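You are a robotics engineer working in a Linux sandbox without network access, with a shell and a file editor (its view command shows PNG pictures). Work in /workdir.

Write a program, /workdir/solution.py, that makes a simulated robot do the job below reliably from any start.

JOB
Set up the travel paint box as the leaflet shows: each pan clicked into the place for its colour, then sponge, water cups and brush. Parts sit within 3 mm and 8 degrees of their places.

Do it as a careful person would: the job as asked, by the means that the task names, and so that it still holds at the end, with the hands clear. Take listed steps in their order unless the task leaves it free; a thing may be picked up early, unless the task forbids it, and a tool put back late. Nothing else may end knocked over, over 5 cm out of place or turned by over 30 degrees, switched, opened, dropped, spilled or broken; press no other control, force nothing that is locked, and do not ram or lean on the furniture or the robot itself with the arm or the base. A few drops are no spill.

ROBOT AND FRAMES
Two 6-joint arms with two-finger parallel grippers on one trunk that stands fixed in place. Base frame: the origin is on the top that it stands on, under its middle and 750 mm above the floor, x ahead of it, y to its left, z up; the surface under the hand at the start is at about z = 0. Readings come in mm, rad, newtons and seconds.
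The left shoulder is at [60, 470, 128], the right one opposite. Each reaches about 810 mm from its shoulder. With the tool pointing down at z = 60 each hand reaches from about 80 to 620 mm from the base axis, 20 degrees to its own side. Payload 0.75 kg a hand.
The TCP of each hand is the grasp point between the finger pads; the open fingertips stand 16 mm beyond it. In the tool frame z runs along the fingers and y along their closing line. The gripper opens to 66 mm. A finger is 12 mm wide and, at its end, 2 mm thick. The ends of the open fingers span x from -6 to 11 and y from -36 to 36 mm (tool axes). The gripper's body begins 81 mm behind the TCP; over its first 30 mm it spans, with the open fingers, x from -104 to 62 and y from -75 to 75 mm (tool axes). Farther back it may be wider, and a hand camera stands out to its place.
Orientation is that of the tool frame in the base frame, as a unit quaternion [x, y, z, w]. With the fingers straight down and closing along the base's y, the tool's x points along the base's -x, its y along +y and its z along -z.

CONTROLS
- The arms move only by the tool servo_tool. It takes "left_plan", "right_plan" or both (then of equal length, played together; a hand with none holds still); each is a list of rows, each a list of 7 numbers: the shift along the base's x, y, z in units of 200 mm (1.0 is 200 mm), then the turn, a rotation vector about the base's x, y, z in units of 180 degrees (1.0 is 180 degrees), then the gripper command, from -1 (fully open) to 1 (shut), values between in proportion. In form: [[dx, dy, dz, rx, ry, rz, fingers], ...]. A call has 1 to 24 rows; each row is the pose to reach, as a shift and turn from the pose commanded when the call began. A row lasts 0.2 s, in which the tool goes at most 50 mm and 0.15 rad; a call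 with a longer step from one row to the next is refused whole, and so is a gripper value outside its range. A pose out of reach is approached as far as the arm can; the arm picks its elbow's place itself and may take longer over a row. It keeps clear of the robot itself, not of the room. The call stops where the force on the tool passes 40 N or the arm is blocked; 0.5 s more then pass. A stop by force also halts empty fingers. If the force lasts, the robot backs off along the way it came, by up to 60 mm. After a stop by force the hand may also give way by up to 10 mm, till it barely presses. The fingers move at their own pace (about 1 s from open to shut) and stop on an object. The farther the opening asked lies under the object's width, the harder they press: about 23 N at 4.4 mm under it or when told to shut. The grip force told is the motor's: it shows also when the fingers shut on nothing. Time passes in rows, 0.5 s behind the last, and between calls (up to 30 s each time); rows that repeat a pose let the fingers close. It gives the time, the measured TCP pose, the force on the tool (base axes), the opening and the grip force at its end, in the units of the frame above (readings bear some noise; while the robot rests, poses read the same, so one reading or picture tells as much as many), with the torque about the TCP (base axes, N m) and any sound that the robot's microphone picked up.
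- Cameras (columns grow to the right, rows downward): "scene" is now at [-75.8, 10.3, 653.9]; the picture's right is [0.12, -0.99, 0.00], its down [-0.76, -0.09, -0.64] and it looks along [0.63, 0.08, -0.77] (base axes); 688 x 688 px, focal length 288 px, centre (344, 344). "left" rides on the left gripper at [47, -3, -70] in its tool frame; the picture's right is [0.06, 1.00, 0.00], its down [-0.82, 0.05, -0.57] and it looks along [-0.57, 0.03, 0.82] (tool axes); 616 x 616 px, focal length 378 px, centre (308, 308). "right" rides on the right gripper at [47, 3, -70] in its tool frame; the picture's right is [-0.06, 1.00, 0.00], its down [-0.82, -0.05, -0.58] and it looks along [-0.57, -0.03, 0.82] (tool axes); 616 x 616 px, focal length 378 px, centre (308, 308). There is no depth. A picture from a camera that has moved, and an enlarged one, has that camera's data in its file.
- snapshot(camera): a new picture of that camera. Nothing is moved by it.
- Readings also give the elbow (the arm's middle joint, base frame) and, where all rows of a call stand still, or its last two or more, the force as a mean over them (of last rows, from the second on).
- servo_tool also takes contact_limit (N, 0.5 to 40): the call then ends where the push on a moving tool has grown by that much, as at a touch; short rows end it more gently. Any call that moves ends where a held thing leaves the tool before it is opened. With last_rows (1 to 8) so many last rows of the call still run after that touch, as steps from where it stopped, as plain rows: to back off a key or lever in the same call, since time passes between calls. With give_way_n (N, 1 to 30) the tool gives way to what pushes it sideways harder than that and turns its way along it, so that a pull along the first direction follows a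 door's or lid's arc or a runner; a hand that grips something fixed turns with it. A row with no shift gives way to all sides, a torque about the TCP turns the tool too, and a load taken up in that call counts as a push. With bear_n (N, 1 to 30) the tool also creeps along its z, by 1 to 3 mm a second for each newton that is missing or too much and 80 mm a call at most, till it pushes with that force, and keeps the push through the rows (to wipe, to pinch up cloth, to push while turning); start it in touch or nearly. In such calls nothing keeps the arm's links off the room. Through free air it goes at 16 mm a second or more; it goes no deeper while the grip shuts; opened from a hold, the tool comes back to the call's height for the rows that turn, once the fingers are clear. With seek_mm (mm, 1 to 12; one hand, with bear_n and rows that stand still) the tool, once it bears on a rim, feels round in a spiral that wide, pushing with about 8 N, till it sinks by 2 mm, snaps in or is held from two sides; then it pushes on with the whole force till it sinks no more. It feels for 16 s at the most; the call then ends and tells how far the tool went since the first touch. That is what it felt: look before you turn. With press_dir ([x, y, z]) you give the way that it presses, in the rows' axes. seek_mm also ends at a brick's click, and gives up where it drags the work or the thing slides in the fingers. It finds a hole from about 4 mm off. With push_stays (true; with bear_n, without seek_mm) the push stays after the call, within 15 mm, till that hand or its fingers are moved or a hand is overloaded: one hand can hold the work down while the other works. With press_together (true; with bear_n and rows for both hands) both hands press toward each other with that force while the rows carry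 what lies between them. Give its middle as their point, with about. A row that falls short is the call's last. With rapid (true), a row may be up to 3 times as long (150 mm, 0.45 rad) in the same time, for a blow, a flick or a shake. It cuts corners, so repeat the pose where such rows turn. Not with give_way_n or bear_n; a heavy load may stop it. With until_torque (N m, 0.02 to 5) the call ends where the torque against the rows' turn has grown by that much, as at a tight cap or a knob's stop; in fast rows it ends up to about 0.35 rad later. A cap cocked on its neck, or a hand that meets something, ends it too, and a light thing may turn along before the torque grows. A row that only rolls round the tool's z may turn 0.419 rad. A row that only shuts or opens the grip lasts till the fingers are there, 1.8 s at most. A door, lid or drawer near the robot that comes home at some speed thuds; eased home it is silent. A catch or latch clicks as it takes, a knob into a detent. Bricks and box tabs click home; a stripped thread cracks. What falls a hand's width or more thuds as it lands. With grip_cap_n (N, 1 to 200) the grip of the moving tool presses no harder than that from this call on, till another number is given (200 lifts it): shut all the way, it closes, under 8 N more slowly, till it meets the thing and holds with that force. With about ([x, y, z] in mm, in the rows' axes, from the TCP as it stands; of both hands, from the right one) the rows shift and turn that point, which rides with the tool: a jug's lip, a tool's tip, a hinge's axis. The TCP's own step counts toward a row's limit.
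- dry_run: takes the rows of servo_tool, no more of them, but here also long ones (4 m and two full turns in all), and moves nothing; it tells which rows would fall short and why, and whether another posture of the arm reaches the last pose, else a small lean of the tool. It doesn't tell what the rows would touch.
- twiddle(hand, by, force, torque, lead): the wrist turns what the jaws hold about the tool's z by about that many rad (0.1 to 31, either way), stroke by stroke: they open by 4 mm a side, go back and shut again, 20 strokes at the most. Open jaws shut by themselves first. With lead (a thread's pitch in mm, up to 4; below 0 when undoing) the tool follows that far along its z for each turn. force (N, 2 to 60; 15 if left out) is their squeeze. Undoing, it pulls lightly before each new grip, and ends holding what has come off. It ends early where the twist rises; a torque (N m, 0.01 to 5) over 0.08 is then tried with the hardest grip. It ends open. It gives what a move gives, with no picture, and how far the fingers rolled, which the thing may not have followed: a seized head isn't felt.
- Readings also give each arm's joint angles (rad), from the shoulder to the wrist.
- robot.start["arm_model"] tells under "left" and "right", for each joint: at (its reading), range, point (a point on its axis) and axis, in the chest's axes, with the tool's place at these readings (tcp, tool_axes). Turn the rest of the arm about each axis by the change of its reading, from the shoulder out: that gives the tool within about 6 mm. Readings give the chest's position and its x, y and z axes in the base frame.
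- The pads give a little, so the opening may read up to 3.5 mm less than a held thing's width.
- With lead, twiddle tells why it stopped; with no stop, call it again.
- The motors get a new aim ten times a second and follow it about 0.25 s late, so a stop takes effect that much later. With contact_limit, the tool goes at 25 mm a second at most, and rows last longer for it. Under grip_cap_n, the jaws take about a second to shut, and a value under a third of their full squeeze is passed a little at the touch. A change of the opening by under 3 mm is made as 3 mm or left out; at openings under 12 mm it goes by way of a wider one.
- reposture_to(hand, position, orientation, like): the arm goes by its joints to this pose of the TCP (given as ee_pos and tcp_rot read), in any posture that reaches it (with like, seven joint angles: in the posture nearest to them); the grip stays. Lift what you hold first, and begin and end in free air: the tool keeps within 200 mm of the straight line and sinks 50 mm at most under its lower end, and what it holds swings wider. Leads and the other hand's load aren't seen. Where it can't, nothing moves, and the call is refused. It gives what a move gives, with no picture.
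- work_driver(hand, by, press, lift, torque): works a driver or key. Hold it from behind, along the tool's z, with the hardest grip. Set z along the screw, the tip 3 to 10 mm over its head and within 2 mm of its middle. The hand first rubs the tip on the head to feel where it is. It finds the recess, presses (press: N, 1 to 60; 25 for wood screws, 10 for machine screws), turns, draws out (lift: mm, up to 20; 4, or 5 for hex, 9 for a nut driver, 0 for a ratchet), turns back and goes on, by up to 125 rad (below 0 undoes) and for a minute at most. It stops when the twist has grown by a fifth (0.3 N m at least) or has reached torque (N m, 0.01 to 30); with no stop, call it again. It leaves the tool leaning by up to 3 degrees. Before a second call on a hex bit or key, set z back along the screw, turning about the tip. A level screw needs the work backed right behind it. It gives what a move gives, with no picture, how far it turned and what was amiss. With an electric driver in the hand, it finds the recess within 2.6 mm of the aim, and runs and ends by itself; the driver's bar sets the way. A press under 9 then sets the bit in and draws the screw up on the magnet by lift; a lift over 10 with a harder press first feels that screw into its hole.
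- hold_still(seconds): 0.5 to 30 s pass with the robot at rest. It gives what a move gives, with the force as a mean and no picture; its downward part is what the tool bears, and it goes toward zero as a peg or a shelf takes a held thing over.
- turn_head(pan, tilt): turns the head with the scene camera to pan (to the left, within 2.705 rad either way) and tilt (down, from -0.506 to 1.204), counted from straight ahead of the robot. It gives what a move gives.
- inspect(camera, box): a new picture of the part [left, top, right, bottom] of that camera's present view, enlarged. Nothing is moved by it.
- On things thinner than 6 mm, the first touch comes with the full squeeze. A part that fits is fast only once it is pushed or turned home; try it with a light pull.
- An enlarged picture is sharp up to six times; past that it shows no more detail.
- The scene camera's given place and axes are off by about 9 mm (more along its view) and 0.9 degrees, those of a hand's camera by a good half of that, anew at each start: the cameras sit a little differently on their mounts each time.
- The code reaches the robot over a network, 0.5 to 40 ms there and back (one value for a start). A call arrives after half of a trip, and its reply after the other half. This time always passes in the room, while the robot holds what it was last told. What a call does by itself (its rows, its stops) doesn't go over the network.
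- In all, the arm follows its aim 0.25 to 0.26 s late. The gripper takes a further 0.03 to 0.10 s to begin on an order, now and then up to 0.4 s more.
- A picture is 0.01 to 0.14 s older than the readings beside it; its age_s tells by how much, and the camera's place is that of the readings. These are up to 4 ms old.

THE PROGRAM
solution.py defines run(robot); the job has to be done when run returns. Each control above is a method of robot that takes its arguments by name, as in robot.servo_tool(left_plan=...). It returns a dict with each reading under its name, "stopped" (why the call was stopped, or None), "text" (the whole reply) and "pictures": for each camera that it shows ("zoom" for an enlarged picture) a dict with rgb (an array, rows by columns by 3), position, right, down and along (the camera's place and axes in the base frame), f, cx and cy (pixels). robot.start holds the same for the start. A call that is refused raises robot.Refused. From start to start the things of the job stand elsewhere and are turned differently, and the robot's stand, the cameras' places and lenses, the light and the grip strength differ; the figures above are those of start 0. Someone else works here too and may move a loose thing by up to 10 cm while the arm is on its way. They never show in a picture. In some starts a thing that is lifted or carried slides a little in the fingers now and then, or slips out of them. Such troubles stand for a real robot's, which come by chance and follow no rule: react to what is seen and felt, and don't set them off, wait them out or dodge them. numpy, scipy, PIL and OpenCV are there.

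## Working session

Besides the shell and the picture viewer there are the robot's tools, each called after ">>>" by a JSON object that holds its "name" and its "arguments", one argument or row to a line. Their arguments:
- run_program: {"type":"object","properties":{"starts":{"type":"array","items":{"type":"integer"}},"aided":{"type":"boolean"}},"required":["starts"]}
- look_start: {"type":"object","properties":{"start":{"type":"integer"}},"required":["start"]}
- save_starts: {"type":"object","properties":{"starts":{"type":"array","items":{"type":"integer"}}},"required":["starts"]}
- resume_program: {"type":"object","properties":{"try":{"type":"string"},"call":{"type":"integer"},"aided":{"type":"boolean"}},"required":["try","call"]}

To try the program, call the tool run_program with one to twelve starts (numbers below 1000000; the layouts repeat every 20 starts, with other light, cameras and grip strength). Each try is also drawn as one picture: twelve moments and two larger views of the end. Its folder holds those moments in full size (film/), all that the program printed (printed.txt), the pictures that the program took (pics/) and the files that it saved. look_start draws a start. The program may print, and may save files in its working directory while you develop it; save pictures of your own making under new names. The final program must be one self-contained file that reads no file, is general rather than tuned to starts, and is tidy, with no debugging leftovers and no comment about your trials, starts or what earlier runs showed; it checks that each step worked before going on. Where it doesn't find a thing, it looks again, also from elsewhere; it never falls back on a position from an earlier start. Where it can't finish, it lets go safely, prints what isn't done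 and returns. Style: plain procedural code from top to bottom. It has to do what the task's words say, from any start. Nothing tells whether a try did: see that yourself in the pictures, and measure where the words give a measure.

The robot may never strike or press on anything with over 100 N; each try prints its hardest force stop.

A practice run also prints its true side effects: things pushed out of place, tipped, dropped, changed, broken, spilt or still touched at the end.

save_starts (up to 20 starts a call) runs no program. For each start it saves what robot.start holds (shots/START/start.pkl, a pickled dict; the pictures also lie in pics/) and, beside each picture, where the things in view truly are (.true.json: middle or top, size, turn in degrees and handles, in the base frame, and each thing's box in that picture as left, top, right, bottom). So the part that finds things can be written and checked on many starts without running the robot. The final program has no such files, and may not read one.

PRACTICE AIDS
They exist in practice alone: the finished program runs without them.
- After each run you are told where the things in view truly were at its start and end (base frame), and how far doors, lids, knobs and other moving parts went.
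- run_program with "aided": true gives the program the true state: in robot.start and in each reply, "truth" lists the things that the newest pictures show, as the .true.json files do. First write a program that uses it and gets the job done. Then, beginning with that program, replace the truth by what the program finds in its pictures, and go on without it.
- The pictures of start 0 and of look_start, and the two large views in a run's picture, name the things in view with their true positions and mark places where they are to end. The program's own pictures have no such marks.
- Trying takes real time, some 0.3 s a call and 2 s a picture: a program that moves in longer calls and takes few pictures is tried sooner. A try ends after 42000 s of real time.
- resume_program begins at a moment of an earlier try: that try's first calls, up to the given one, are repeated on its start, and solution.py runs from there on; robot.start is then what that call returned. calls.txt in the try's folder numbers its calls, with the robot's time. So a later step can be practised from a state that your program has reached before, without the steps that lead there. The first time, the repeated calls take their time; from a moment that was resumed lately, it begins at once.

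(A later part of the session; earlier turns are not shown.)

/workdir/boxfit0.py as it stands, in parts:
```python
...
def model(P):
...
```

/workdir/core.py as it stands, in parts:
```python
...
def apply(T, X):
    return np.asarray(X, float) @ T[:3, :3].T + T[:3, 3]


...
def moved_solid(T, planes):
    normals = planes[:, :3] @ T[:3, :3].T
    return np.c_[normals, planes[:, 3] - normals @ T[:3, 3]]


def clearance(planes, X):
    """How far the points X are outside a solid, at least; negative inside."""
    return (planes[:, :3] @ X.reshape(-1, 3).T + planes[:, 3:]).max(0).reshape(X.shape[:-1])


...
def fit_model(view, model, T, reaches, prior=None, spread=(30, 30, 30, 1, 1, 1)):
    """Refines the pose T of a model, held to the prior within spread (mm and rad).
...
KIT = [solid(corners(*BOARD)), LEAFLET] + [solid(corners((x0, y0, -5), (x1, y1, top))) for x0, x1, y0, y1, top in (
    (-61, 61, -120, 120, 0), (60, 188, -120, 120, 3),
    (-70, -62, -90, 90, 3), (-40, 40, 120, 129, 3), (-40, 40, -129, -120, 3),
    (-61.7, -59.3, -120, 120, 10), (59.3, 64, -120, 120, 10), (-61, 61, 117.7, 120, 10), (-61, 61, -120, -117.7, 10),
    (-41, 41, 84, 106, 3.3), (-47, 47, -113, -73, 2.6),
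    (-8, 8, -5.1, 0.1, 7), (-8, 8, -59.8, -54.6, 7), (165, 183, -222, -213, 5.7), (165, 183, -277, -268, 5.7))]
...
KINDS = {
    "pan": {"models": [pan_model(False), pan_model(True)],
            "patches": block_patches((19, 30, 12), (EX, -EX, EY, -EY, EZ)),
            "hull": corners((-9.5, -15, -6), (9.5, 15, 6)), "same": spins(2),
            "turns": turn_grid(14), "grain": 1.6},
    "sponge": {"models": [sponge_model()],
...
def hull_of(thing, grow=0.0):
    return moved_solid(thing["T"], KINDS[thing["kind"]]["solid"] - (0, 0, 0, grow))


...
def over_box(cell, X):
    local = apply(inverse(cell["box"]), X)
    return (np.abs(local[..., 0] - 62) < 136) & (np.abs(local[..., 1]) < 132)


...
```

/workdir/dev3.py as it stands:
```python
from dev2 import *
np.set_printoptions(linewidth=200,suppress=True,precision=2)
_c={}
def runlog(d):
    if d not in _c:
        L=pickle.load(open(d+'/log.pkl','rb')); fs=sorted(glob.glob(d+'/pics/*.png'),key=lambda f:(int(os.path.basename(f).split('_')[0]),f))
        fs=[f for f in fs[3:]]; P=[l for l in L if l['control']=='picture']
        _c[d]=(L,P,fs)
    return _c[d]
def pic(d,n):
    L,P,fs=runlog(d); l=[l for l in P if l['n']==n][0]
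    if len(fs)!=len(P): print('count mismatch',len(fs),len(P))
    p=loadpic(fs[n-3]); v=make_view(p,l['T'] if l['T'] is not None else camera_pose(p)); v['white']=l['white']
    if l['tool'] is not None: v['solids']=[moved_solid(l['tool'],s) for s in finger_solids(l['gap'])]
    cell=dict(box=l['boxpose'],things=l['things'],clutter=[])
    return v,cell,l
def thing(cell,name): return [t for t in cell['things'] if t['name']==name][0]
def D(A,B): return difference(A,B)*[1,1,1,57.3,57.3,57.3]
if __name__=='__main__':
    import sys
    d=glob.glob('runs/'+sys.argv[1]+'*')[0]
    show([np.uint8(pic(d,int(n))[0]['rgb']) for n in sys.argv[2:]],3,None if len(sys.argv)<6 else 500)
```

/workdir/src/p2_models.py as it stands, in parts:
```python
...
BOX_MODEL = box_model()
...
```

```bash
cd /workdir; awk '/INSTALL yellow/{f=1} f' runs/017_start41/trace.txt | grep -v "^        \(travel\|gap\|push\)\|clutter" | cut -c1-150 | head -100; grep clutter runs/017_start41/trace.txt | head -1
```

```text
== INSTALL yellow True cpu 2 real 345
 plan pink  cpu 7 call 125 t=274
    look pic 48 pink moved [  3.    0.2   0.9 158.4  85.4   1.3] at [162.3 366.6  10.2] tilt 90 share 0.91 len 134 col 0.21
        move True [ 0.5 -0.6 -0.4 -0.2 -0.   0. ] F [-0.9 -0.4  3.2] z 24
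        move True [ 0.9 -1.2  0.3 -0.2 -0.4  0. ] F [ 0.6  0.3 -3.2] z 49
  PICK pink left w12 o25 tilt 20>20 [124.5 259.5   9.5] cost 22.8 gap 11.1
    held pic 49 [ 1.6 -0.1 -1.3 -0.1  3.   0. ] share 0.84 len 102 gap 11.1
        move True [ 1.1 -0.6  2.  -0.1  0.  -0.3] F [ 3.   0.7 22.9] z 20
        move True [ 0.2 -1.   0.2 -0.2 -0.1  0.2] F [-0.1  0.1 -3.4] z 54
    look pic 50 pink moved [  0.2  -0.1   0.2 127.8 126.6  -0.1] at [125.8 258.8  10.3] tilt 90 share 0.90 len 137 col 0.19
 plan pink  cpu 7 call 137 t=304
    look pic 51 pink moved [-1.1 -0.7 -0.1  0.4 -0.3 -0.1] at [124.8 258.2  10.1] tilt 90 share 0.85 len 139 col 0.24
        move True [-0.1 -1.5 -0.4 -0.1  0.4 -0. ] F [-0.9 -0.4  1.9] z 20
        move True [ 0.  -1.1 -0.  -0.2  0.2  0.3] F [ 0.5  0.1 -3.7] z 45
  PICK pink left w30 o43 tilt 40>50 [339.3 325.1  19. ] cost 11.6 gap 29.1
    held pic 52 [ 1.9  0.   0.2  0.3  2.  -0.5] share 0.95 len 127 gap 29.1
        move True [ 1.7 -0.2 11.  -0.4 -0.6  0.1] F [ 2.4 -0.3 20. ] z 33
        move True [ 0.5  0.6 -0.9  0.2 -0.   0. ] F [-0.6  0.1 -3.1] z 67
    look pic 53 pink moved [ -0.9   1.    1.5  -3.3   0.  179.5] at [340.3 325.8  29.9] tilt 2 share 0.77 len 108 col 0.31
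 plan pink  cpu 0 call 150 t=335
    look pic 54 pink moved [ 1.1 -1.8 -7.2 -0.4  2.6  0.7] at [341.3 324.   22.8] tilt 1 share 0.72 len 239 col 0.05
        move True [-0.6  0.  -0.3 -0.   0.1  0.1] F [0.7 0.  2.3] z 39
        move True [-0.5 -0.6  0.1 -0.4  0.1 -0.1] F [ 4.2 -1.9  0.6] z 38
        move True [-0.6  1.1 -0.5 -0.1  0.3  0.3] F [-0.2 -0.2 -2.4] z 64
  PICK pink left w30 o43 tilt 1>0 final cost 0.1 gap 29.9
    held pic 55 [ 2.6  0.2 -7.8 -0.5 -1.   2.9] share 0.92 len 212 gap 29.9
      box [-0.8  0.6  1.4 -0.6  0.   0.1] share 0.72 len 687
  SPOT_FOR None
        move True [ 0.2 -2.9  5.5 -0.8 -0.3 -0.3] F [ 0.3 -3.7  7.4] z 41
    held pic 56 [ 0.2  0.1 -9.8 -0.6 19.8  0.9] share 0.84 len 199 gap 29.7
      box [-0.2  0.3  1.6 -0.5 -0.1  0.2] share 0.71 len 577
  SPOT_FOR None
        move True [ 1.8 -3.4 12.7 -1.3 -0.8  0.1] F [-3.5  1.8 15.5] z 29
        move True [ 1.3 -2.4  1.6 -0.4 -0.3 -0.1] F [-1.  -1.1 -0.4] z 41
    held pic 57 [ 5.1 -0.1 -1.4 -0.2 19.1 -0.6] share 0.66 len 213 gap 29.5
      box [ 1.3 -0.2  1.1 -0.6  0.2 -0.2] share 0.69 len 496
        move True [ 0.6 -1.4  3.7 -0.4 -0.  -0.1] F [0.  1.  9.6] z 38
        move True [-0.8 -0.5 -2.3  0.2  0.3  0.2] F [ 1.6 -2.7 -3.1] z 50
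    held pic 58 [ -0.7   0.1 -11.5   0.3  30.2  -0.5] share 0.87 len 191 gap 29.5
      box [-0.4  0.4  1.6 -0.5  0.2  0.2] share 0.66 len 506
  SPOT_FOR None
        move True [ 1.3 -3.7 11.9 -1.4 -0.5 -0. ] F [-2.8  3.1 16.6] z 27
        move True [ 0.4 -1.9  1.2 -0.3 -0.   0. ] F [ 0.8 -4.6 -5. ] z 39
    held pic 59 [-0.8 -0.1 -0.6  0.3 13.  -1.4] share 0.56 len 206 gap 29.5
      box [-0.  -0.2  1.8 -0.4  0.4 -0. ] share 0.63 len 472
        move True [-1.6 -4.6  3.4 -1.  -0.3  0.1] F [ 3.  -7.2  4.8] z 37
        move True [-0.7  1.4 -1.2  0.2  0.1 -0.3] F [ 0.5  0.2 -3.3] z 72
      box [-2.3  1.3  1.2 -0.5  0.3 -0.2] share 0.79 len 636
      seated? pink False [ 0.5  0.6  0.1 11.2 -0.9  1.5] share 0.68 len 205 col 0.25
    look pic 60 pink moved [  0.7   7.2  -0.6 -84.4 -12.7  -2.2] at [316.4 113.3  24. ] tilt 87 share 0.73 len 192 col 0.19
 plan pink  cpu 8 call 180 t=408
      box [-0.2 -0.2  1.2 -0.4 -0.4  0. ] share 0.66 len 853
      seated? pink False [ 0.3 -0.7 -0.1 -1.3  1.2  0.7] share 0.30 len 139 col 0.23
    look pic 61 pink moved [  -1.9   -6.6   10.5   17.4 -102.  -146.9] at [314.5 106.7  34.5] tilt 17 share 0.93 len 200 col 0.08
        move True [-0.2  0.2  0.4 -0.   0.  -0.1] F [ 0.9 -0.4  1.3] z 49
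        move True [ 0.4  0.1 -0.   0.2  0.2 -0. ] F [-0.4  0.3 -3.2] z 74
  PICK pink left w30 o43 tilt 17>0 final cost 0.8 gap 29.2
    held pic 62 [-0.1 -0.  -2.5 -0.2  0.2  0.3] share 0.93 len 210 gap 29.2
      box [ 0.1 -0.   1.1 -0.7  0.2  0.1] share 0.73 len 692
        move True [ 0.  -2.4  3.6 -0.6 -0.4  0. ] F [ 0.7 -2.7 11.3] z 46
    held pic 63 [ 0.1  0.  -3.3 -0.   7.6  0. ] share 0.90 len 204 gap 29.2
      box [ 0.1  0.1  1.2 -0.6 -0.1 -0.1] share 0.70 len 589
        move True [ 0.4 -3.7 12.9 -1.3 -0.5 -0. ] F [-2.8  1.  18.1] z 35
        move True [ 0.1 -1.3  2.2 -0.4 -0.2 -0.1] F [-2.1  1.   0.7] z 46
    held pic 64 [ 0.6  0.  -4.9  0.4 23.  -0.6] share 0.78 len 203 gap 29.2
      box [ 0.2  0.2  1.5 -0.5  0.1 -0. ] share 0.68 len 569
        move True [ 1.5 -2.  11.9 -1.2 -0.5  0.2] F [-3.1  6.5 20.2] z 34
        move True [ 0.6  0.1  0.9 -0.1 -0.3 -0.2] F [-1.9  1.6  2.4] z 45
    held pic 65 [-2.1  0.1 -3.9  0.4 14.7 -1. ] share 0.68 len 200 gap 29.2
      box [ 1.  -0.1  1.3 -0.6  0.3 -0.1] share 0.71 len 503
        move True [ 1.  -3.7 11.9 -1.5 -0.8 -0.1] F [-0.7  2.8 18.9] z 34
        move True [-0.4 -0.1  0.8 -0.1 -0.1  0. ] F [-2.8  2.7  1.2] z 45
    held pic 66 [ 0.2  0.  -5.9  0.7 20.2 -0.5] share 0.92 len 203 gap 29.2
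      box [ 0.7  0.1  1.3 -0.4  0.2  0.1] share 0.70 len 532
  SPOT_FOR None
        move True [ 0.7 -1.9 13.3 -1.3 -0.4  0. ] F [-7.9  9.2 27.6] z 32
        move True [ 0.9 -0.2  2.  -0.2 -0.3 -0. ] F [-2.6  2.   3.8] z 44
    held pic 67 [ 0.1  0.  -5.8  0.7 20.1 -0.5] share 0.90 len 203 gap 29.2
      box [ 1.  -0.6  1.4 -0.6  0.3  0. ] share 0.71 len 510
  SPOT_FOR None
        move True [-0.2 -2.  12.6 -1.  -0.4 -0.2] F [-6.8  7.2 21.1] z 33
        move True [-0.1 -1.9  1.8 -0.4 -0.6 -0.1] F [-1.7  2.4  3.2] z 44
    held pic 68 [ 0.2  0.  -5.8  0.7 20.1 -0.5] share 0.92 len 203 gap 29.2
      box [ 0.  -1.   1.4 -0.5  0.2  0.1] share 0.69 len 502
  SPOT_FOR None
        move True [-0.  -2.  12.9 -0.9 -0.3  0.3] F [-7.6  8.4 21.4] z 32
        move True [ 0.3 -1.5  1.9 -0.2 -0.1  0.1] F [-3.6  1.8  2.6] z 44
    held pic 69 [ 0.2  0.  -5.9  0.7 20.3 -0.5] share 0.93 len 203 gap 29.2
      box [ 0.1 -0.3  1.3 -0.4  0.4 -0.2] share 0.72 len 502
  SPOT_FOR None
        move True [ 0.1 -2.  13.1 -1.2 -0.3  0.2] F [-8.3 11.6 29.2] z 32
        move True [ 0.4  2.4 -0.8  0.3  0.2  0.2] F [-0.8 -0.3 -2.3] z 69
      box [-1.2  1.   1.2 -0.6  0.4 -0.2] share 0.75 len 639
      seated? pink False [ 0.3 -0.5  1.3 -7.9 -1.4  0.7] share 0.48 len 210 col 0.33
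    look pic 70 pink moved [ -1.3  -1.   -0.2   0.5   2.7 179.4] at [316.8 107.3  33.8] tilt 0 share 0.93 len 234 col 0.08
 plan pink  cpu 0 call 214 t=477
      box [ 0.1  0.3  1.2 -0.6  0.2  0.1] share 0.72 len 824
      seated? pink False [ 0.3 -0.3  2.4 -3.1 -1.1 -0.1] share 0.48 len 183 col 0.08
    look pic 71 pink moved [ 0.1  0.   0.4  0.1 -0.2  0. ] at [316.9 107.3  34.2] tilt 0 share 0.92 len 240 col 0.06
        move True [ 0.4  0.1 -1.1  0.2 -0.1  0. ] F [ 0.4 -0.4  1. ] z 51
  clutter 10 [('purple', [275.0, -111.0, 19.0], 1), ('red', [364.0, 464.0, 6.0], 0), ('yellow', [411.0, 432.0, 19.0], 0), ('pink', [159.0, 366.0, 9.0], 91), ('orange', [419.0, -76.0, 19.0], 1), ('white', [204.0, -21.0, 19.0], 1), ('black', [205.0, -80.0, 19.0], 0), ('brown', [462.0, 412.0, 19.0], 1), ('teal', [231.0, -171.0, 19.0], 1), ('grey', [281.0, 464.0, 13.0], 29), ('green', [391.0, -32.0, 19.0], 1), ('blue', [276.0, 303.0, 19.0], 0), ('sponge', [173.0, 161.0, 23.0], 1), ('back cup', [259.0, -48.0, 27.0], 0), ('front cup', [173.0, -153.0, 20.0], 27), ('brush', [466.0, -73.0, 28.0], 90)]
```

```bash
cd /workdir; ls runs/017_start45 runs/017_start45/film | head -40; head -5 runs/017_start45/calls.txt; awk '/INSTALL grey/{f=1} f' runs/017_start43/trace.txt | grep -v "^        \(travel\|gap\|push\)\|clutter" | awk '/INSTALL front cup/{f=1} f' | cut -c1-150 | head -50
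```

```text
runs/017_start45:
calls.txt
cell.pkl
film
film.png
log.pkl
pics
printed.txt
solution.py
trace.txt

runs/017_start45/film:
00_0s.png
01_25s.png
02_64s.png
03_96s.png
04_185s.png
05_230s.png
06_323s.png
07_401s.png
08_566s.png
09_700s.png
10_914s.png
11_970s.png
1 3.8 s servo_tool
2 4.5 s reposture_to
3 7.7 s servo_tool
4 8.4 s reposture_to
5 9.6 s turn_head
== INSTALL front cup True cpu 4 real 807
 plan brush  cpu 0 call 437 t=895
    look pic 123 brush moved [-1.2  0.7  0.5  1.   0.   0.1] at [ 467.8 -119.5   28.5] tilt 89 share 0.58 len 230 col 0.21
        move True [-0.3 -1.  -0.2 -0.2  0.2 -0.1] F [0.6 0.9 1.8] z 42
        move True [ 0.6 -0.9 -1.4 -0.4  0.2 -0.2] F [ 0.3 -0.1 -1.7] z 67
  PICK brush right w8 o15 tilt 11>10 final cost 3.8 gap 7.8
    held pic 124 [-0.2  0.   1.2  0.   2.7  0.2] share 0.68 len 139 gap 7.8
      box None share 0.49 len 552
        move True [-0.5 -0.5 -1.5 -0.   0.2 -0. ] F [ 2.6  6.8 -1. ] z 53
    held pic 125 [-0.5  0.   1.3  0.   2.9  0.2] share 0.60 len 137 gap 7.8
      box None share 0.43 len 363
        move True [ 0.3  0.6  3.   0.1  0.1 -0.1] F [-0.2 -0.5  9.3] z 41
        move True [ 0.8 -2.1 -0.9 -0.2 -0.1  0.1] F [ 0.3 -0.6 -1.9] z 76
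      box None share 0.38 len 680
    look pic 126 brush NOT THERE share 0.48 len 89 col 0.21
identify pic 134 missing ['brush'] cpu 2
identify pic 135 missing ['brush'] cpu 1
identify pic 136 missing ['brush'] cpu 1
identify pic 137 missing ['brush'] cpu 2
identify pic 138 missing ['brush'] cpu 1
identify pic 139 missing ['brush'] cpu 2
identify pic 140 missing [] cpu 1
 plan brush  cpu 0 call 473 t=955
      box [-26.6  -3.5 -16.1   1.2   4.5  -0.4] share 0.94 len 125
      seated? brush False [ 0.  0.  0. -0.  0. -0.] share 0.00 len 0 col 1.03
    look pic 141 brush NOT THERE share 0.18 len 38 col 0.21
  PICK brush FAILED
identify pic 149 missing ['brush'] cpu 2
identify pic 150 missing ['brush'] cpu 1
identify pic 151 missing [] cpu 1
 plan brush  cpu 0 call 490 t=984
    look pic 152 brush NOT THERE share 0.39 len 62 col 0.21
  PICK brush FAILED
identify pic 160 missing ['brush'] cpu 1
identify pic 161 missing ['brush'] cpu 1
identify pic 162 missing ['brush'] cpu 1
identify pic 163 missing ['brush'] cpu 1
identify pic 164 missing ['brush'] cpu 1
identify pic 165 missing ['brush'] cpu 3
identify pic 166 missing [] cpu 1
 plan brush  cpu 0 call 517 t=1042
      box [ -9.   -2.  -19.    0.1   1.2   0.3] share 0.46 len 259
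      seated? brush False [ 0.  0.  0.  0. -0.  0.] share 0.00 len 0 col 0.81
    look pic 167 brush NOT THERE share 0.20 len 55 col 0.21
  PICK brush FAILED
identify pic 175 missing ['brush'] cpu 2
identify pic 176 missing ['brush'] cpu 1
identify pic 177 missing ['brush'] cpu 1
identify pic 178 missing ['brush'] cpu 2
identify pic 179 missing ['brush'] cpu 1
```

```bash
cd /workdir; export OMP_NUM_THREADS=1 OPENBLAS_NUM_THREADS=1; cat dev2.py | head -60; timeout 100 python dev3.py 017_start40 119 120 121 136 137 138
```

```text
from dev import loadpic,pics,show,glob,pickle,json,os
from core import *
def overlay(view,items,scale=1,crop=None):
    im=np.uint8(view['rgb']).copy()
    if scale!=1: im=cv2.resize(im,None,fx=scale,fy=scale,interpolation=cv2.INTER_CUBIC)
    for model,T,col in items:
        m=model[facing(model,apply(inverse(T),view['T'][:3,3]))]
        if not len(m): continue
        X=apply(T,m[:,:3]); X=X[in_sight(view,X)]
        for u in project(view,X): cv2.circle(im,tuple(int(a) for a in np.round(((u+.5)*scale-.5)*8)),9,col,-1,cv2.LINE_AA,3)
    if crop is not None:
        X,w=crop; u=(project(view,np.array(X,float))*scale); r=w*scale*view['f']/np.linalg.norm(X-view['T'][:3,3])
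        im=cv2.getRectSubPix(im,(int(2*r),int(2*r)),(float(u[0]),float(u[1])))
    return im
def logged(d):
    L=[l for l in pickle.load(open(d+'/log.pkl','rb')) if l['pics']]
    return list(zip(L,pics(d)[3:]))
def shots(d):
    L=[l for l in pickle.load(open(d+'/log.pkl','rb')) if l['control']=='picture']
    return list(zip(L,pics(d)[3:]))
def topview(v,T,z,x0,x1,y0,y1,s,grid=None):
    xs=np.arange(x1,x0,-1/s); ys=np.arange(y1,y0,-1/s)
    X=np.stack(np.broadcast_arrays(xs[:,None],ys[None,:],z),-1).astype(float)
    im=np.uint8(sample(v['rgb'],project(v,apply(T,X))).clip(0,255))
    return ruled(im,x0,x1,y0,y1,s,grid) if grid else im
def ruled(im,x0,x1,y0,y1,s,grid):
    im=np.ascontiguousarray(im)
    for x in np.arange(np.ceil(x0/grid)*grid,x1,grid):
        r=int(round((x1-x)*s)); im[r:r+1,::4]=(255,0,0); cv2.putText(im,'%g'%x,(0,r),0,.4,(255,255,0),1)
    for y in np.arange(np.ceil(y0/grid)*grid,y1,grid):
        c=int(round((y1-y)*s)); im[::4,c:c+1]=(255,0,0); cv2.putText(im,'%g'%y,(c,12),0,.4,(255,255,0),1)
    return im
BOXY={0:90,1:140,3:90,8:-10}
def scene_views(s):
    P=pics(f'runs/004_start{s}')[3:]
    v=make_view(P[4],camera_pose(P[4])); true=pose(p=(292,BOXY[s],18))
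    B=find_box(v,true,40,.05); fix=true@inverse(B)
    return [make_view(p,fix@camera_pose(p)) for p in P],true,B
def gathered(s):
    d=f'runs/01{3 if s<30 else 4}_start{s}'; g=pickle.load(open(d+'/g.pkl','rb')); P=pics(d)[3:]
    V=[make_view(p,g['T']) for p in P]
    return g,V
def true_cell(s):
    g,V=gathered(s); y=min((90,140,-10),key=lambda y:abs(y-g['box'][1,3])); box=pose(p=(292.3,y,18))
    fix=box@inverse(g['box'])
    for v in V: v['T']=fix@v['T']
    return dict(box=box,things=list_things(),clutter=[]),g['truth'],V
def kind_of(t): return [k for k in KINDS if k in t['name']][0]
def mosaic(s):
    cell,truth,V=true_cell(s); tiles=V[3:11]; full=V[0]; k=full['f']*0+1750/full['f']
    ends=np.array([[(np.array(e)-v['c'])/v['f'] for e in ((0,0),v['rgb'].shape[1::-1])] for v in tiles])
    lo,hi=ends[:,0].min(0),ends[:,1].max(0); f=1750.; size=((hi-lo)*f).astype(int); c=-lo*f
    rgb=cv2.warpAffine(full['rgb'],np.c_[np.eye(2)*f/full['f'],c-full['c']*f/full['f']],tuple(size.tolist()),flags=cv2.INTER_CUBIC)
    for v in sorted(tiles,key=lambda v:v['f']):
        M=np.c_[np.eye(2)*f/v['f'],c-v['c']*f/v['f']]
        m=cv2.warpAffine(np.ones(v['rgb'].shape[:2],np.float32),M,tuple(size.tolist()))>.999
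        m=cv2.erode(np.uint8(m),np.ones((5,5)))>0
        rgb[m]=cv2.warpAffine(v['rgb'],M,tuple(size.tolist()),flags=cv2.INTER_CUBIC)[m]
    return cell,truth,dict(full,rgb=rgb.clip(0,255),f=f,c=c)
```

View /tmp/v.png

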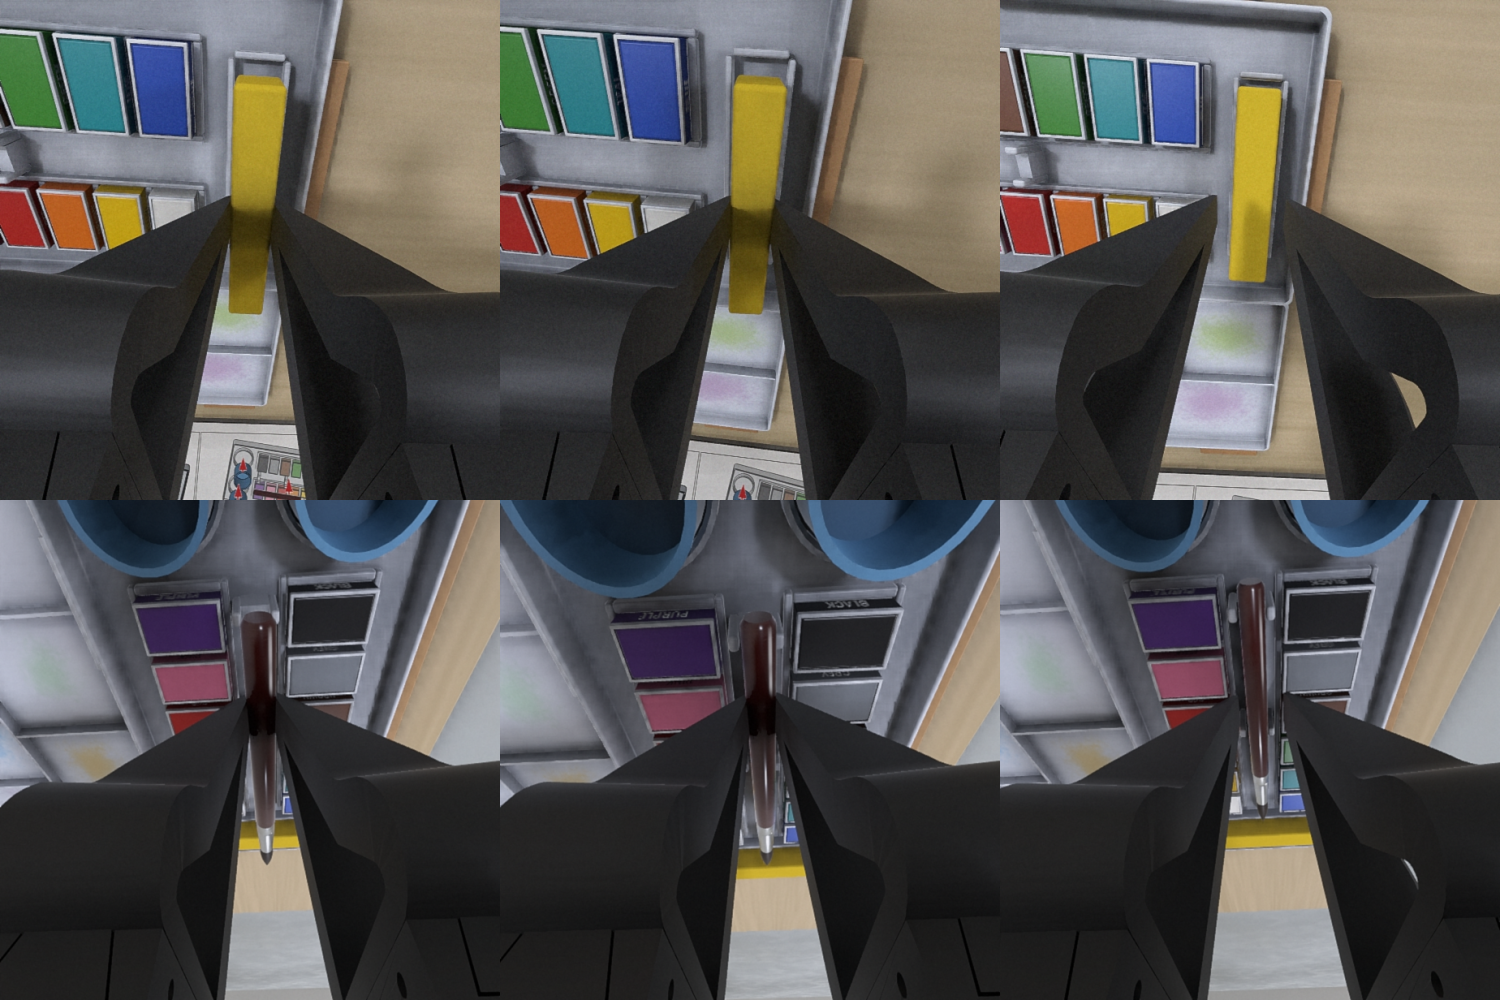

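```bash
cd /workdir; export OMP_NUM_THREADS=1 OPENBLAS_NUM_THREADS=1
cat > t_comp.py <<'E'
from dev3 import *
def moved_model(T, model):
    return np.c_[apply(T, model[:, :3]), (model[:, 3:15].reshape(-1, 4, 3) @ T[:3, :3].T).reshape(-1, 12), model[:, 15]]
def filled(cell):
    done=[t for t in cell['things'] if t['done']]
    free=np.ones(len(BOX_MODEL),bool)
    for t in done: free&=clearance(moved_solid(t['place'],KINDS[t['kind']]['solid']),BOX_MODEL[:,:3])>3
    return np.vstack([BOX_MODEL[free]]+[moved_model(t['place'],KINDS[t['kind']]['models'][t['name']=='white']) for t in done if t['kind']!='brush'])
for d,last in (('runs/017_start40',139),('runs/017_start43',126),('runs/017_start45',111)):
    L,P,fs=runlog(d)
    box0=[l for l in P if l['n']==33][0]['boxpose']
    for l in P:
        n=l['n']
        if n<33 or n>last or l['camera']=='scene' or (n%4 and n<last-22): continue
        v,cell,l=pic(d,n)
        if not over_box(cell,l['tool'][:3,3]): continue
        cell['box']=box0
        for t in cell['things']:
            if t['done']: t['T']=box0@t['place']
        S=v['solids']+[hull_of(t,-1.2 if t['done'] else 1) for t in cell['things'] if t['T'] is not None]
        nd=[t for t in cell['things'] if not t['done']]
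        # held thing: approximate by logged pose of the next picture
        nxt=[m for m in P if m['n']==n+1][0]
        S+=[hull_of(t,2) for t in nxt['things'] if not t['done'] and t['T'] is not None]
        v['solids']=S+[moved_solid(box0,KIT[2]-(0,0,0,-2))]
        a=fit_model(v,BOX_MODEL,box0,(4,3,2,1,1),spread=(20,20,20,.05,.05,.05))
        b=fit_model(v,filled(cell),box0,(4,3,2,1,1),spread=(4,4,1.5,.008,.008,.015))
        print(d[-2:],n,16-len(nd),D(a[0],box0).round(1),'%.2f %4.0f'%a[1:],'|',D(b[0],box0).round(1),'%.2f %4.0f'%b[1:])
E
timeout 500 python t_comp.py
```

```text
40 36 0 [-0.2  1.1  1.2 -0.3 -0.1 -0.2] 0.77  603 | [-0.2  1.1  1.2 -0.3 -0.1 -0.2] 0.77  603
40 44 1 [-1.   0.5  1.4 -0.6  0.1  0.2] 0.82  698 | [-0.9  0.6  1.3 -0.6  0.3  0.3] 0.80  783
40 64 2 [-1.1  0.   1.3 -0.4  0.1  0. ] 0.83  723 | [-1.1  0.   1.1 -0.5  0.4  0. ] 0.78  964
40 68 3 [-1.2  0.6  1.3 -0.3 -0.2  0.2] 0.71  595 | [-1.1  0.6  1.2 -0.4  0.1  0.1] 0.78  786
40 76 4 [-1.4  0.7  1.5 -0.4 -0.2  0. ] 0.68  697 | [-1.3  0.8  1.3 -0.5  0.3  0. ] 0.72  995
40 84 5 [-1.   0.2  1.7 -0.3 -0.   0. ] 0.76  709 | [-0.9  0.2  1.4 -0.5  0.6  0. ] 0.73 1204
40 88 6 [-0.8 -0.4  0.8  0.   0.1 -0.2] 0.66  810 | [-0.8 -0.2  0.5 -0.3  0.4 -0.1] 0.82 1232
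40 96 7 [-0.7  0.5  0.8 -0.6 -0.4 -0.2] 0.66  575 | [-0.6  0.2  0.7 -0.5 -0.2 -0.4] 0.74 1401
40 100 8 [ 0.6  0.1  0.5 -0.2 -0.5 -0.1] 0.64 1026 | [ 0.7  0.3  0.2 -0.3 -0.6 -0.1] 0.76 1556
40 104 9 [ 0.8  1.9  1.4 -0.6 -0.   0.1] 0.68  476 | [ 0.9  1.   1.2 -0.3  0.6 -0.2] 0.80 1224
40 112 10 [-0.6  0.3  1.  -0.4 -0.4 -0.2] 0.67  584 | [-0.5  0.4  0.5 -0.4 -0.2 -0.3] 0.79 1466
40 116 11 [-0.5  0.2  1.2 -0.2 -0.1 -0.1] 0.65  993 | [-0.3  0.1  0.6 -0.4 -0.4 -0.2] 0.69 2030
40 117 11 [-0.5  0.3  1.3 -0.3 -0.4 -0.2] 0.73  608 | [-0.3  0.2  0.7 -0.4 -0.9  0. ] 0.70 1384
40 119 12 [-0.8 -0.5  5.2 -4.7 -1.2 -0.3] 0.55  556 | [-0.1 -0.8 -0.2 -0.9 -0.4 -0.1] 0.75 1273
40 120 12 [-0.8 -1.5  1.1 -0.9  0.4 -0.3] 0.65  420 | [-0.7 -0.1  0.  -0.  -0.2 -0.2] 0.81 1262
40 121 12 [-0.6 -1.7  2.5 -2.  -4.7  0.2] 0.43  577 | [ 0.1 -1.1  0.4  0.1 -0.2 -0. ] 0.79 1488
40 122 12 [-0.5 -2.   2.3 -1.9 -2.1 -0.3] 0.55  706 | [-0.  -0.7  0.2  0.1 -0.3 -0. ] 0.78 1637
40 123 12 [-0.5 -1.3  5.2 -4.7 -0.6 -0.2] 0.55  582 | [ 0.3 -1.5 -0.2 -0.8 -0.4  0.1] 0.81 1103
40 124 12 [-1.1 -1.4  3.5 -3.9 -5.  -1. ] 0.52  376 | [ 0.3 -1.7  0.  -1.  -0.2 -0. ] 0.77  851
40 125 12 [-1.  -1.7  2.7 -2.9 -3.8 -0.4] 0.62  604 | [-0.2 -1.2  0.3  0.2 -0.2 -0. ] 0.81 1170
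40 126 12 [ 0.2 -2.3  0.5 -1.1 -2.3 -0.3] 0.51  708 | [ 0.7 -1.7 -0.5 -0.7 -0.3  0. ] 0.78 1187
40 128 13 [ 0.3 -0.2  0.4 -0.9 -0.9 -0.5] 0.58  415 | [ 0.3  0.3  0.3  0.2 -0.5 -0.2] 0.78  926
40 129 13 [-2.2 -0.4  2.2  0.5  1.8  1.3] 0.69  279 | [ 0.6  0.3  0.4  0.2 -0.1 -0.1] 0.78  522
40 130 13 [ 0.5 -0.  -0.1 -1.4 -0.4 -0.6] 0.55  513 | [ 0.2  0.6  0.2 -0.1 -0.4 -0.2] 0.76 1044
40 132 14 [-0.2  0.5  5.8  2.5 -0.9  0.2] 0.64  508 | [ 0.6  0.   0.2 -0.5 -0.6 -0.2] 0.77 1086
40 133 14 [-0.9  0.8  5.9  2.7  0.8  0.5] 0.70  312 | [ 0.4  0.1  0.2 -0.5 -0.3 -0. ] 0.79  692
40 134 14 [-0.6  0.1  5.6  2.7  0.3  0.3] 0.64  612 | [ 0.2 -0.3  0.3 -0.6 -0.3 -0. ] 0.73 1291
40 136 15 [-1.1 -0.9  1.8 -0.5 -3.1  0.5] 0.51  546 | [ 0.2 -1.3  0.6 -0.6 -0.1  0.1] 0.71 1466
40 137 15 [-1.  -0.8  1.1 -0.4 -2.   0.7] 0.48  407 | [ 0.3 -1.4  0.3 -0.7 -0.1  0.2] 0.74 1138
40 138 15 [-0.7 -0.4  1.  -0.3 -1.7  0.1] 0.48  660 | [-0.1 -1.   0.5 -0.1 -0.2  0.1] 0.68 1592
40 139 15 [-0.8 -1.8  1.2 -0.2 -0.6  0.1] 0.59  769 | [-0.3 -0.9  0.4 -0.3 -0.1 -0. ] 0.77 1589
43 40 0 [-0.3  0.3  1.4 -0.2 -0.1 -0.2] 0.75  467 | [-0.3  0.3  1.4 -0.2 -0.1 -0.2] 0.75  467
43 44 1 [-1.  -0.2  1.4 -0.3  0.1 -0.1] 0.72  773 | [-0.9  0.2  1.4 -0.5  0.2 -0. ] 0.73  939
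43 48 1 [-0.4  0.5  1.4 -0.6  0.1  0.2] 0.80  624 | [-0.4  0.6  1.3 -0.6  0.2  0.3] 0.80  726
43 52 2 [-0.3 -0.8  1.5 -0.3 -0.1 -0. ] 0.71  738 | [-0.2 -0.4  1.5 -0.4  0.3  0. ] 0.68 1075
43 56 3 [ 0.   1.5  1.4 -0.6 -0.1 -0.2] 0.71  668 | [ 0.2  1.2  1.4 -0.5  0.2 -0.4] 0.78  773
43 64 4 [ 1.5  1.2  1.4 -0.5  0.1  0.1] 0.77  617 | [ 1.5  1.   1.1 -0.5  0.5 -0. ] 0.78  925
43 72 5 [-0.4  0.   1.3 -0.4  0.1 -0. ] 0.76  634 | [-0.2  0.1  1.1 -0.4  0.6  0. ] 0.74 1126
43 76 6 [-0.3  0.4  0.7  0.1 -0.3 -0.2] 0.65  754 | [-0.1  0.5  0.4 -0.1  0.4 -0.1] 0.76 1009
43 80 7 [-0.3  0.6  2.2 -0.1 -0.1 -0. ] 0.76  523 | [-0.2  0.9  1.6 -0.  -0.1 -0. ] 0.77  826
43 84 8 [ 0.3  0.8  1.4 -0.3 -0.1 -0. ] 0.69  814 | [ 0.5  0.6  0.9 -0.5 -0.3 -0.1] 0.75 1576
43 92 9 [ 0.4  1.9  1.2 -0.8  0.   0. ] 0.61  502 | [ 0.6  1.1  1.  -0.5  0.3 -0.2] 0.76 1301
43 100 10 [-0.7  1.3  1.2 -0.6 -0.  -0. ] 0.65  875 | [-0.5  0.5  0.6 -0.6 -0.  -0.2] 0.76 1909
43 104 11 [ 0.8 -0.5  1.8 -0.4  0.1  0.9] 0.73  741 | [ 1.1 -0.6  1.1 -0.6 -0.3  0.8] 0.72 1544
43 105 11 [ 0.5 -0.1  1.3 -0.2  0.   0.9] 0.67  963 | [ 0.7 -0.2  0.7 -0.4 -0.2  0.8] 0.69 2056
43 106 11 [ 0.3 -0.3  1.3 -0.3 -0.4  0.8] 0.74  559 | [ 0.7 -0.3  0.8 -0.4 -0.7  1. ] 0.74 1270
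43 108 12 [-0.3 -1.5  2.3 -2.1 -2.6  0.5] 0.60  453 | [ 0.5 -1.2 -0.1 -1.1 -0.   0.9] 0.78 1059
43 109 12 [-1.  -1.9  3.  -0.3 -5.   0.8] 0.49  382 | [ 0.4 -1.4 -0.  -1.1 -0.1  0.8] 0.78  773
43 110 12 [ 0.1 -1.8  3.2 -2.5 -2.7  0.9] 0.59  629 | [ 0.6 -0.5  0.2  0.1 -0.2  0.9] 0.76 1371
43 112 13 [ 0.   0.1  1.2 -0.6 -1.2  0.7] 0.61  516 | [ 0.4  0.4  0.5 -0.  -0.4  1. ] 0.58  965
43 113 13 [ 0.1 -0.1  1.2 -0.4 -0.7  0.8] 0.62  376 | [ 0.5  0.7  0.2  0.1 -0.4  0.9] 0.65  684
43 114 13 [ 0.3  0.1  1.5 -0.4 -0.9  0.8] 0.53  627 | [ 0.4  0.3  0.8  0.  -0.1  1. ] 0.56 1475
43 115 13 [ 0.4  1.9  1.  -1.1  0.3  0.9] 0.63  441 | [ 0.5  1.5  1.4 -0.6  0.1  0.8] 0.71  502
43 120 14 [ 0.4  0.5  1.1  0.2 -1.3  0.8] 0.57  609 | [ 0.6  0.4  0.7  0.  -0.5  0.8] 0.62 1335
43 121 14 [ 0.1  0.3  0.9  0.1 -0.7  0.9] 0.65  389 | [ 0.1  0.4  0.4  0.  -0.3  0.9] 0.63  888
43 122 14 [ 0.   0.3  1.   0.1 -1.4  0.7] 0.61  688 | [ 0.3  0.3  0.4 -0.1 -0.2  0.8] 0.61 1739
43 124 15 [-1.1 -0.2  1.1 -0.7 -2.8  1.3] 0.52  508 | [ 0.2 -0.3  0.8  0.1 -0.2  0.8] 0.68 1440
43 125 15 [-1.   0.1  1.3  0.2 -1.9  1.1] 0.44  357 | [ 0.4 -0.1  0.4  0.1 -0.4  0.7] 0.72  984
43 126 15 [-0.7 -0.   1.2 -0.2 -1.8  1. ] 0.46  649 | [ 0.3 -0.1  0.7 -0.  -0.4  0.8] 0.61 1695
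45 36 0 [-0.8  1.5  0.9 -0.2 -0.3 -0.2] 0.76  621 | [-0.7  1.4  0.9 -0.1 -0.3 -0.3] 0.76  620
45 40 1 [-1.   0.4  0.7 -0.2 -0.7 -0.2] 0.78  800 | [-0.9  0.5  0.5 -0.  -0.6 -0.1] 0.82  965
45 44 2 [-0.4  0.9  1.1 -0.1 -0.2 -0.1] 0.75  771 | [-0.3  0.9  0.9 -0.3  0.3 -0. ] 0.70 1050
45 48 3 [-0.3  1.4  1.1 -0.2 -0.2  0. ] 0.76  718 | [-0.2  1.2  1.  -0.2 -0.1 -0.1] 0.84  799
45 56 4 [-0.1  0.6  1.2 -0.3 -0.1 -0.1] 0.78  671 | [-0.1  0.5  0.9 -0.3  0.3 -0.2] 0.79  989
45 60 5 [-0.7  0.3  1.  -0.1 -0.2 -0.1] 0.67 1012 | [-0.5  0.3  0.8 -0.1  0.4 -0.1] 0.77 1761
45 64 6 [-1.   1.   1.1  0.1  0.3 -0.1] 0.64  684 | [-0.9  1.1  1.   0.   0.6 -0.1] 0.74 1070
45 72 7 [-0.6  1.3  1.1  0.1 -0.5  0. ] 0.77  568 | [-0.6  1.5  0.6  0.2 -0.2  0. ] 0.78  823
45 76 8 [-0.6  0.3  1.4  0.2 -0.  -0. ] 0.60  965 | [-0.6  0.5  1.   0.1 -0.3 -0. ] 0.76 1572
45 84 9 [-0.6 -2.2  1.1  0.9 -1.6  0.3] 0.58  530 | [-0.3  1.2  0.7 -0.3  0.2  0.1] 0.80 1256
45 88 10 [-0.8  0.1  1.  -0.1 -1.  -0. ] 0.51 1000 | [-0.5  0.6  0.8 -0.3 -0.5 -0. ] 0.77 1919
45 89 10 [-0.3  1.1  1.  -0.2 -0.4  0.1] 0.65  883 | [-0.1  0.6  0.4 -0.3 -0.4 -0. ] 0.79 1982
45 90 10 [-0.5  1.8  1.  -0.3 -0.4  0.1] 0.70  516 | [-0.3  1.1  0.5 -0.2 -0.3 -0. ] 0.79 1409
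45 92 11 [-0.3  0.9  1.   0.  -0.4  0. ] 0.70  815 | [-0.   0.8  0.4 -0.2 -0.8  0.1] 0.74 1703
45 93 11 [-0.3  0.8  1.  -0.1 -0.3  0.1] 0.72  749 | [ 0.1  0.8  0.4 -0.3 -0.6  0. ] 0.75 1605
45 94 11 [-0.4  0.3  0.9 -0.1 -0.3  0. ] 0.68  943 | [-0.1  0.3  0.4 -0.3 -0.6 -0. ] 0.74 1973
45 95 11 [-0.4  0.5  1.1 -0.2 -0.5  0. ] 0.79  558 | [-0.   0.5  0.6 -0.2 -0.9  0.2] 0.75 1310
45 97 12 [-0.5 -0.3  2.9 -2.9 -1.8 -0.3] 0.59  499 | [ 0.4 -0.1 -0.6 -0.8 -0.3  0.2] 0.78 1233
45 98 12 [-1.5 -0.5  5.6 -4.2 -0.4  0.3] 0.52  434 | [-0.  -0.4 -0.4 -0.8 -0.2 -0. ] 0.78 1103
45 99 12 [-1.1 -0.8  2.2 -1.9 -3.  -0.2] 0.68  600 | [-0.5  0.8  0.2  0.4 -0.1  0. ] 0.78 1557
45 101 13 [-1.7  0.7  1.1 -0.5 -1.  -0.1] 0.61  535 | [-1.3  1.1 -0.   0.2 -0.1 -0. ] 0.64 1070
45 102 13 [-1.8  0.6  1.2 -0.3 -0.4 -0. ] 0.67  411 | [-1.3  1.5 -0.4  0.2 -0.4 -0. ] 0.66  720
45 103 13 [-1.5  0.1  0.8 -0.5 -1.  -0. ] 0.58  647 | [-1.1  0.1  0.2 -0.1 -0.1  0.1] 0.67 1540
45 105 14 [-1.   1.5  1.1  0.1 -0.2 -0.1] 0.70  600 | [-1.   1.4  0.7  0.1 -0.2 -0.1] 0.59 1731
45 106 14 [-1.4  1.3  1.   0.  -0.3  0.1] 0.64  441 | [-1.2  1.5  0.3 -0.  -0.3 -0. ] 0.57 1299
45 107 14 [-0.5  1.   1.  -0.   0.1  0. ] 0.64  743 | [-0.5  1.   0.5  0.1 -0.1  0. ] 0.63 2423
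45 109 15 [-2.3  1.1  1.3 -0.3  0.8  0.4] 0.48  530 | [-2.4  0.3  0.6  0.1  0.  -0.2] 0.68 1187
45 110 15 [ 0.5 -0.8  1.4 -0.1  5.4 -0.4] 0.45  397 | [-2.4  0.2  1.   0.2  0.  -0.3] 0.65 1138
45 111 15 [ 0.6 -1.1  1.8 -0.3  7.4 -0.1] 0.46  631 | [-2.  -0.3  1.2  0.   0.  -0.3] 0.66 1522
```

```bash
cd /workdir; export OMP_NUM_THREADS=1 OPENBLAS_NUM_THREADS=1; awk '/INSTALL brush/{n++} n>=2' runs/017_start41/trace.txt | grep -v "clutter\|identify\|seated?\|travel" | cut -c1-130 | head -40; for r in 40 41 43 45; do grep -B1 -A1 "heard snap" runs/017_start$r/trace.txt | grep push | head -12 | awk '{printf "%s ",$2}'; echo; done; grep -A3 "heard snap" runs/017_start45/trace.txt | grep push | head -12;  timeout 100 python dev3.py 017_start41 52 53 54
```

```text
== INSTALL brush True cpu 13 real 1928
 plan pink  cpu 8 call 911 t=1671
      box None share 0.45 len 777
    look pic 351 pink NOT THERE share 0.49 len 177 col 0.05
  PICK pink FAILED
 plan pink  cpu 8 call 932 t=1716
      box [ 5.5 -0.9 -2.2 -0.8 -1.8 -0.4] share 0.71 len 448
    look pic 365 pink NOT THERE share 0.65 len 85 col 0.72
  PICK pink FAILED
 plan pink  cpu 8 call 953 t=1764
 plan blue aside cpu 8 call 953 t=1764
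      box None share 0.39 len 643
    look pic 379 blue moved [   3.6   -3.1   -3.2   -6.9    6.8 -178.2] at [318.1 109.9  21.9] tilt 1 share 0.93 len 238 col 0.24
        gap 43 -> 44.7 0.0
        move True [-2.1 -3.8 14.3 -0.9 -0.3 -0.6] F [-4.7  3.9 26.4] z 38
        gap 43 -> 43.1 2.8
        move True [-0.2  0.4 -2.   0.1  0.1  0.1] F [-0.2 -0.8 -1.6] z 88
  PICK blue FAILED
 plan pink  cpu 8 call 960 t=1796
      box [-2.8  1.6 -0.7 -0.2  0.7  0.1] share 0.50 len 355
    look pic 380 pink SEATED
  PICK pink FAILED
      box None share 0.53 len 366
    look pic 381 pink NOT THERE share 0.81 len 191 col 0.99
  CLICK pink False
 plan pink  cpu 7 call 984 t=1850
      box [ 3.  -1.7 -2.2 -0.6 -1.5 -0. ] share 0.65 len 495
    look pic 395 pink NOT THERE share 0.67 len 100 col 0.44
  PICK pink FAILED
 plan pink  cpu 9 call 1005 t=1900
 plan blue aside cpu 9 call 1005 t=1900
      box None share 0.43 len 833
    look pic 409 blue moved [ 2.9 -3.3 -2.2 -3.5 -1.5 -0.4] at [318.6 109.3  22. ] tilt 2 share 0.93 len 213 col 0.11
        gap 43 -> 43.0 0.0
        move True [ 0.7 -1.6 11.5 -0.6 -0.6  0.5] F [-6.1  6.9 23.5] z 38
        gap 43 -> 41.7 0.1
        move True [ 0.7 -0.9 -2.4  0.2  0.1  0.3] F [ 0.4 -0.1 -2.7] z 85
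  PICK blue FAILED
 plan pink  cpu 8 call 1011 t=1931
      box [-2.3 -1.  -0.9 -0.6 -1.1  0. ] share 0.56 len 566
14 14 14 14 14 14 14 14 14 14 14 14 
14 14 14 14 14 22 14 14 14 14 22 14 
14 14 14 14 14 14 14 14 14 14 14 14 
14 14 14 14 14 14 14 14 22 14 22 14 
        push 14 True F [ 0.2 -3.  22.7] [-0.1  0.3 -1.4 -0.  -0.  -0.2]
        push 14 True F [ 0.1 -0.7 16.2] [ 0.   0.4 -1.4  0.  -0.2  0.1]
        push 14 True F [ 1.4 -2.7 23. ] [-0.2  0.1 -1.3 -0.   0.  -0. ]
        push 14 True F [ 0.8 -4.5 20.5] [-0.   0.3 -1.  -0.1 -0.1 -0.1]
        push 14 True F [ 2.1 -3.2 22.6] [-0.3  0.3 -1.1  0.1 -0.1 -0. ]
        push 14 True F [ 2.2 -2.7 22.3] [-0.   0.1 -0.9 -0.1 -0.1  0.1]
        push 14 True F [ 1.3 -3.3 22.1] [ 0.2  0.1 -1.2 -0.1  0.1 -0.1]
        push 22 True F [ 2.7 -2.9 32.4] [ 0.1  0.3 -1.1 -0.1 -0.2  0. ]
        push 22 True F [ 1.8 -4.1 30.4] [ 0.1  0.1 -1.4  0.  -0.2  0.1]
        push 14 True F [ 1.7 -3.  21.6] [-0.1  0.6 -0.9 -0.1  0.1  0.1]
        push 14 True F [ 1.1 -3.5 21.8] [ 0.1  0.1 -1.2  0.  -0.   0.1]
        push 22 True F [ 1.9 -4.8 29. ] [-0.2  0.4 -1.3  0.1 -0.1 -0.1]
```

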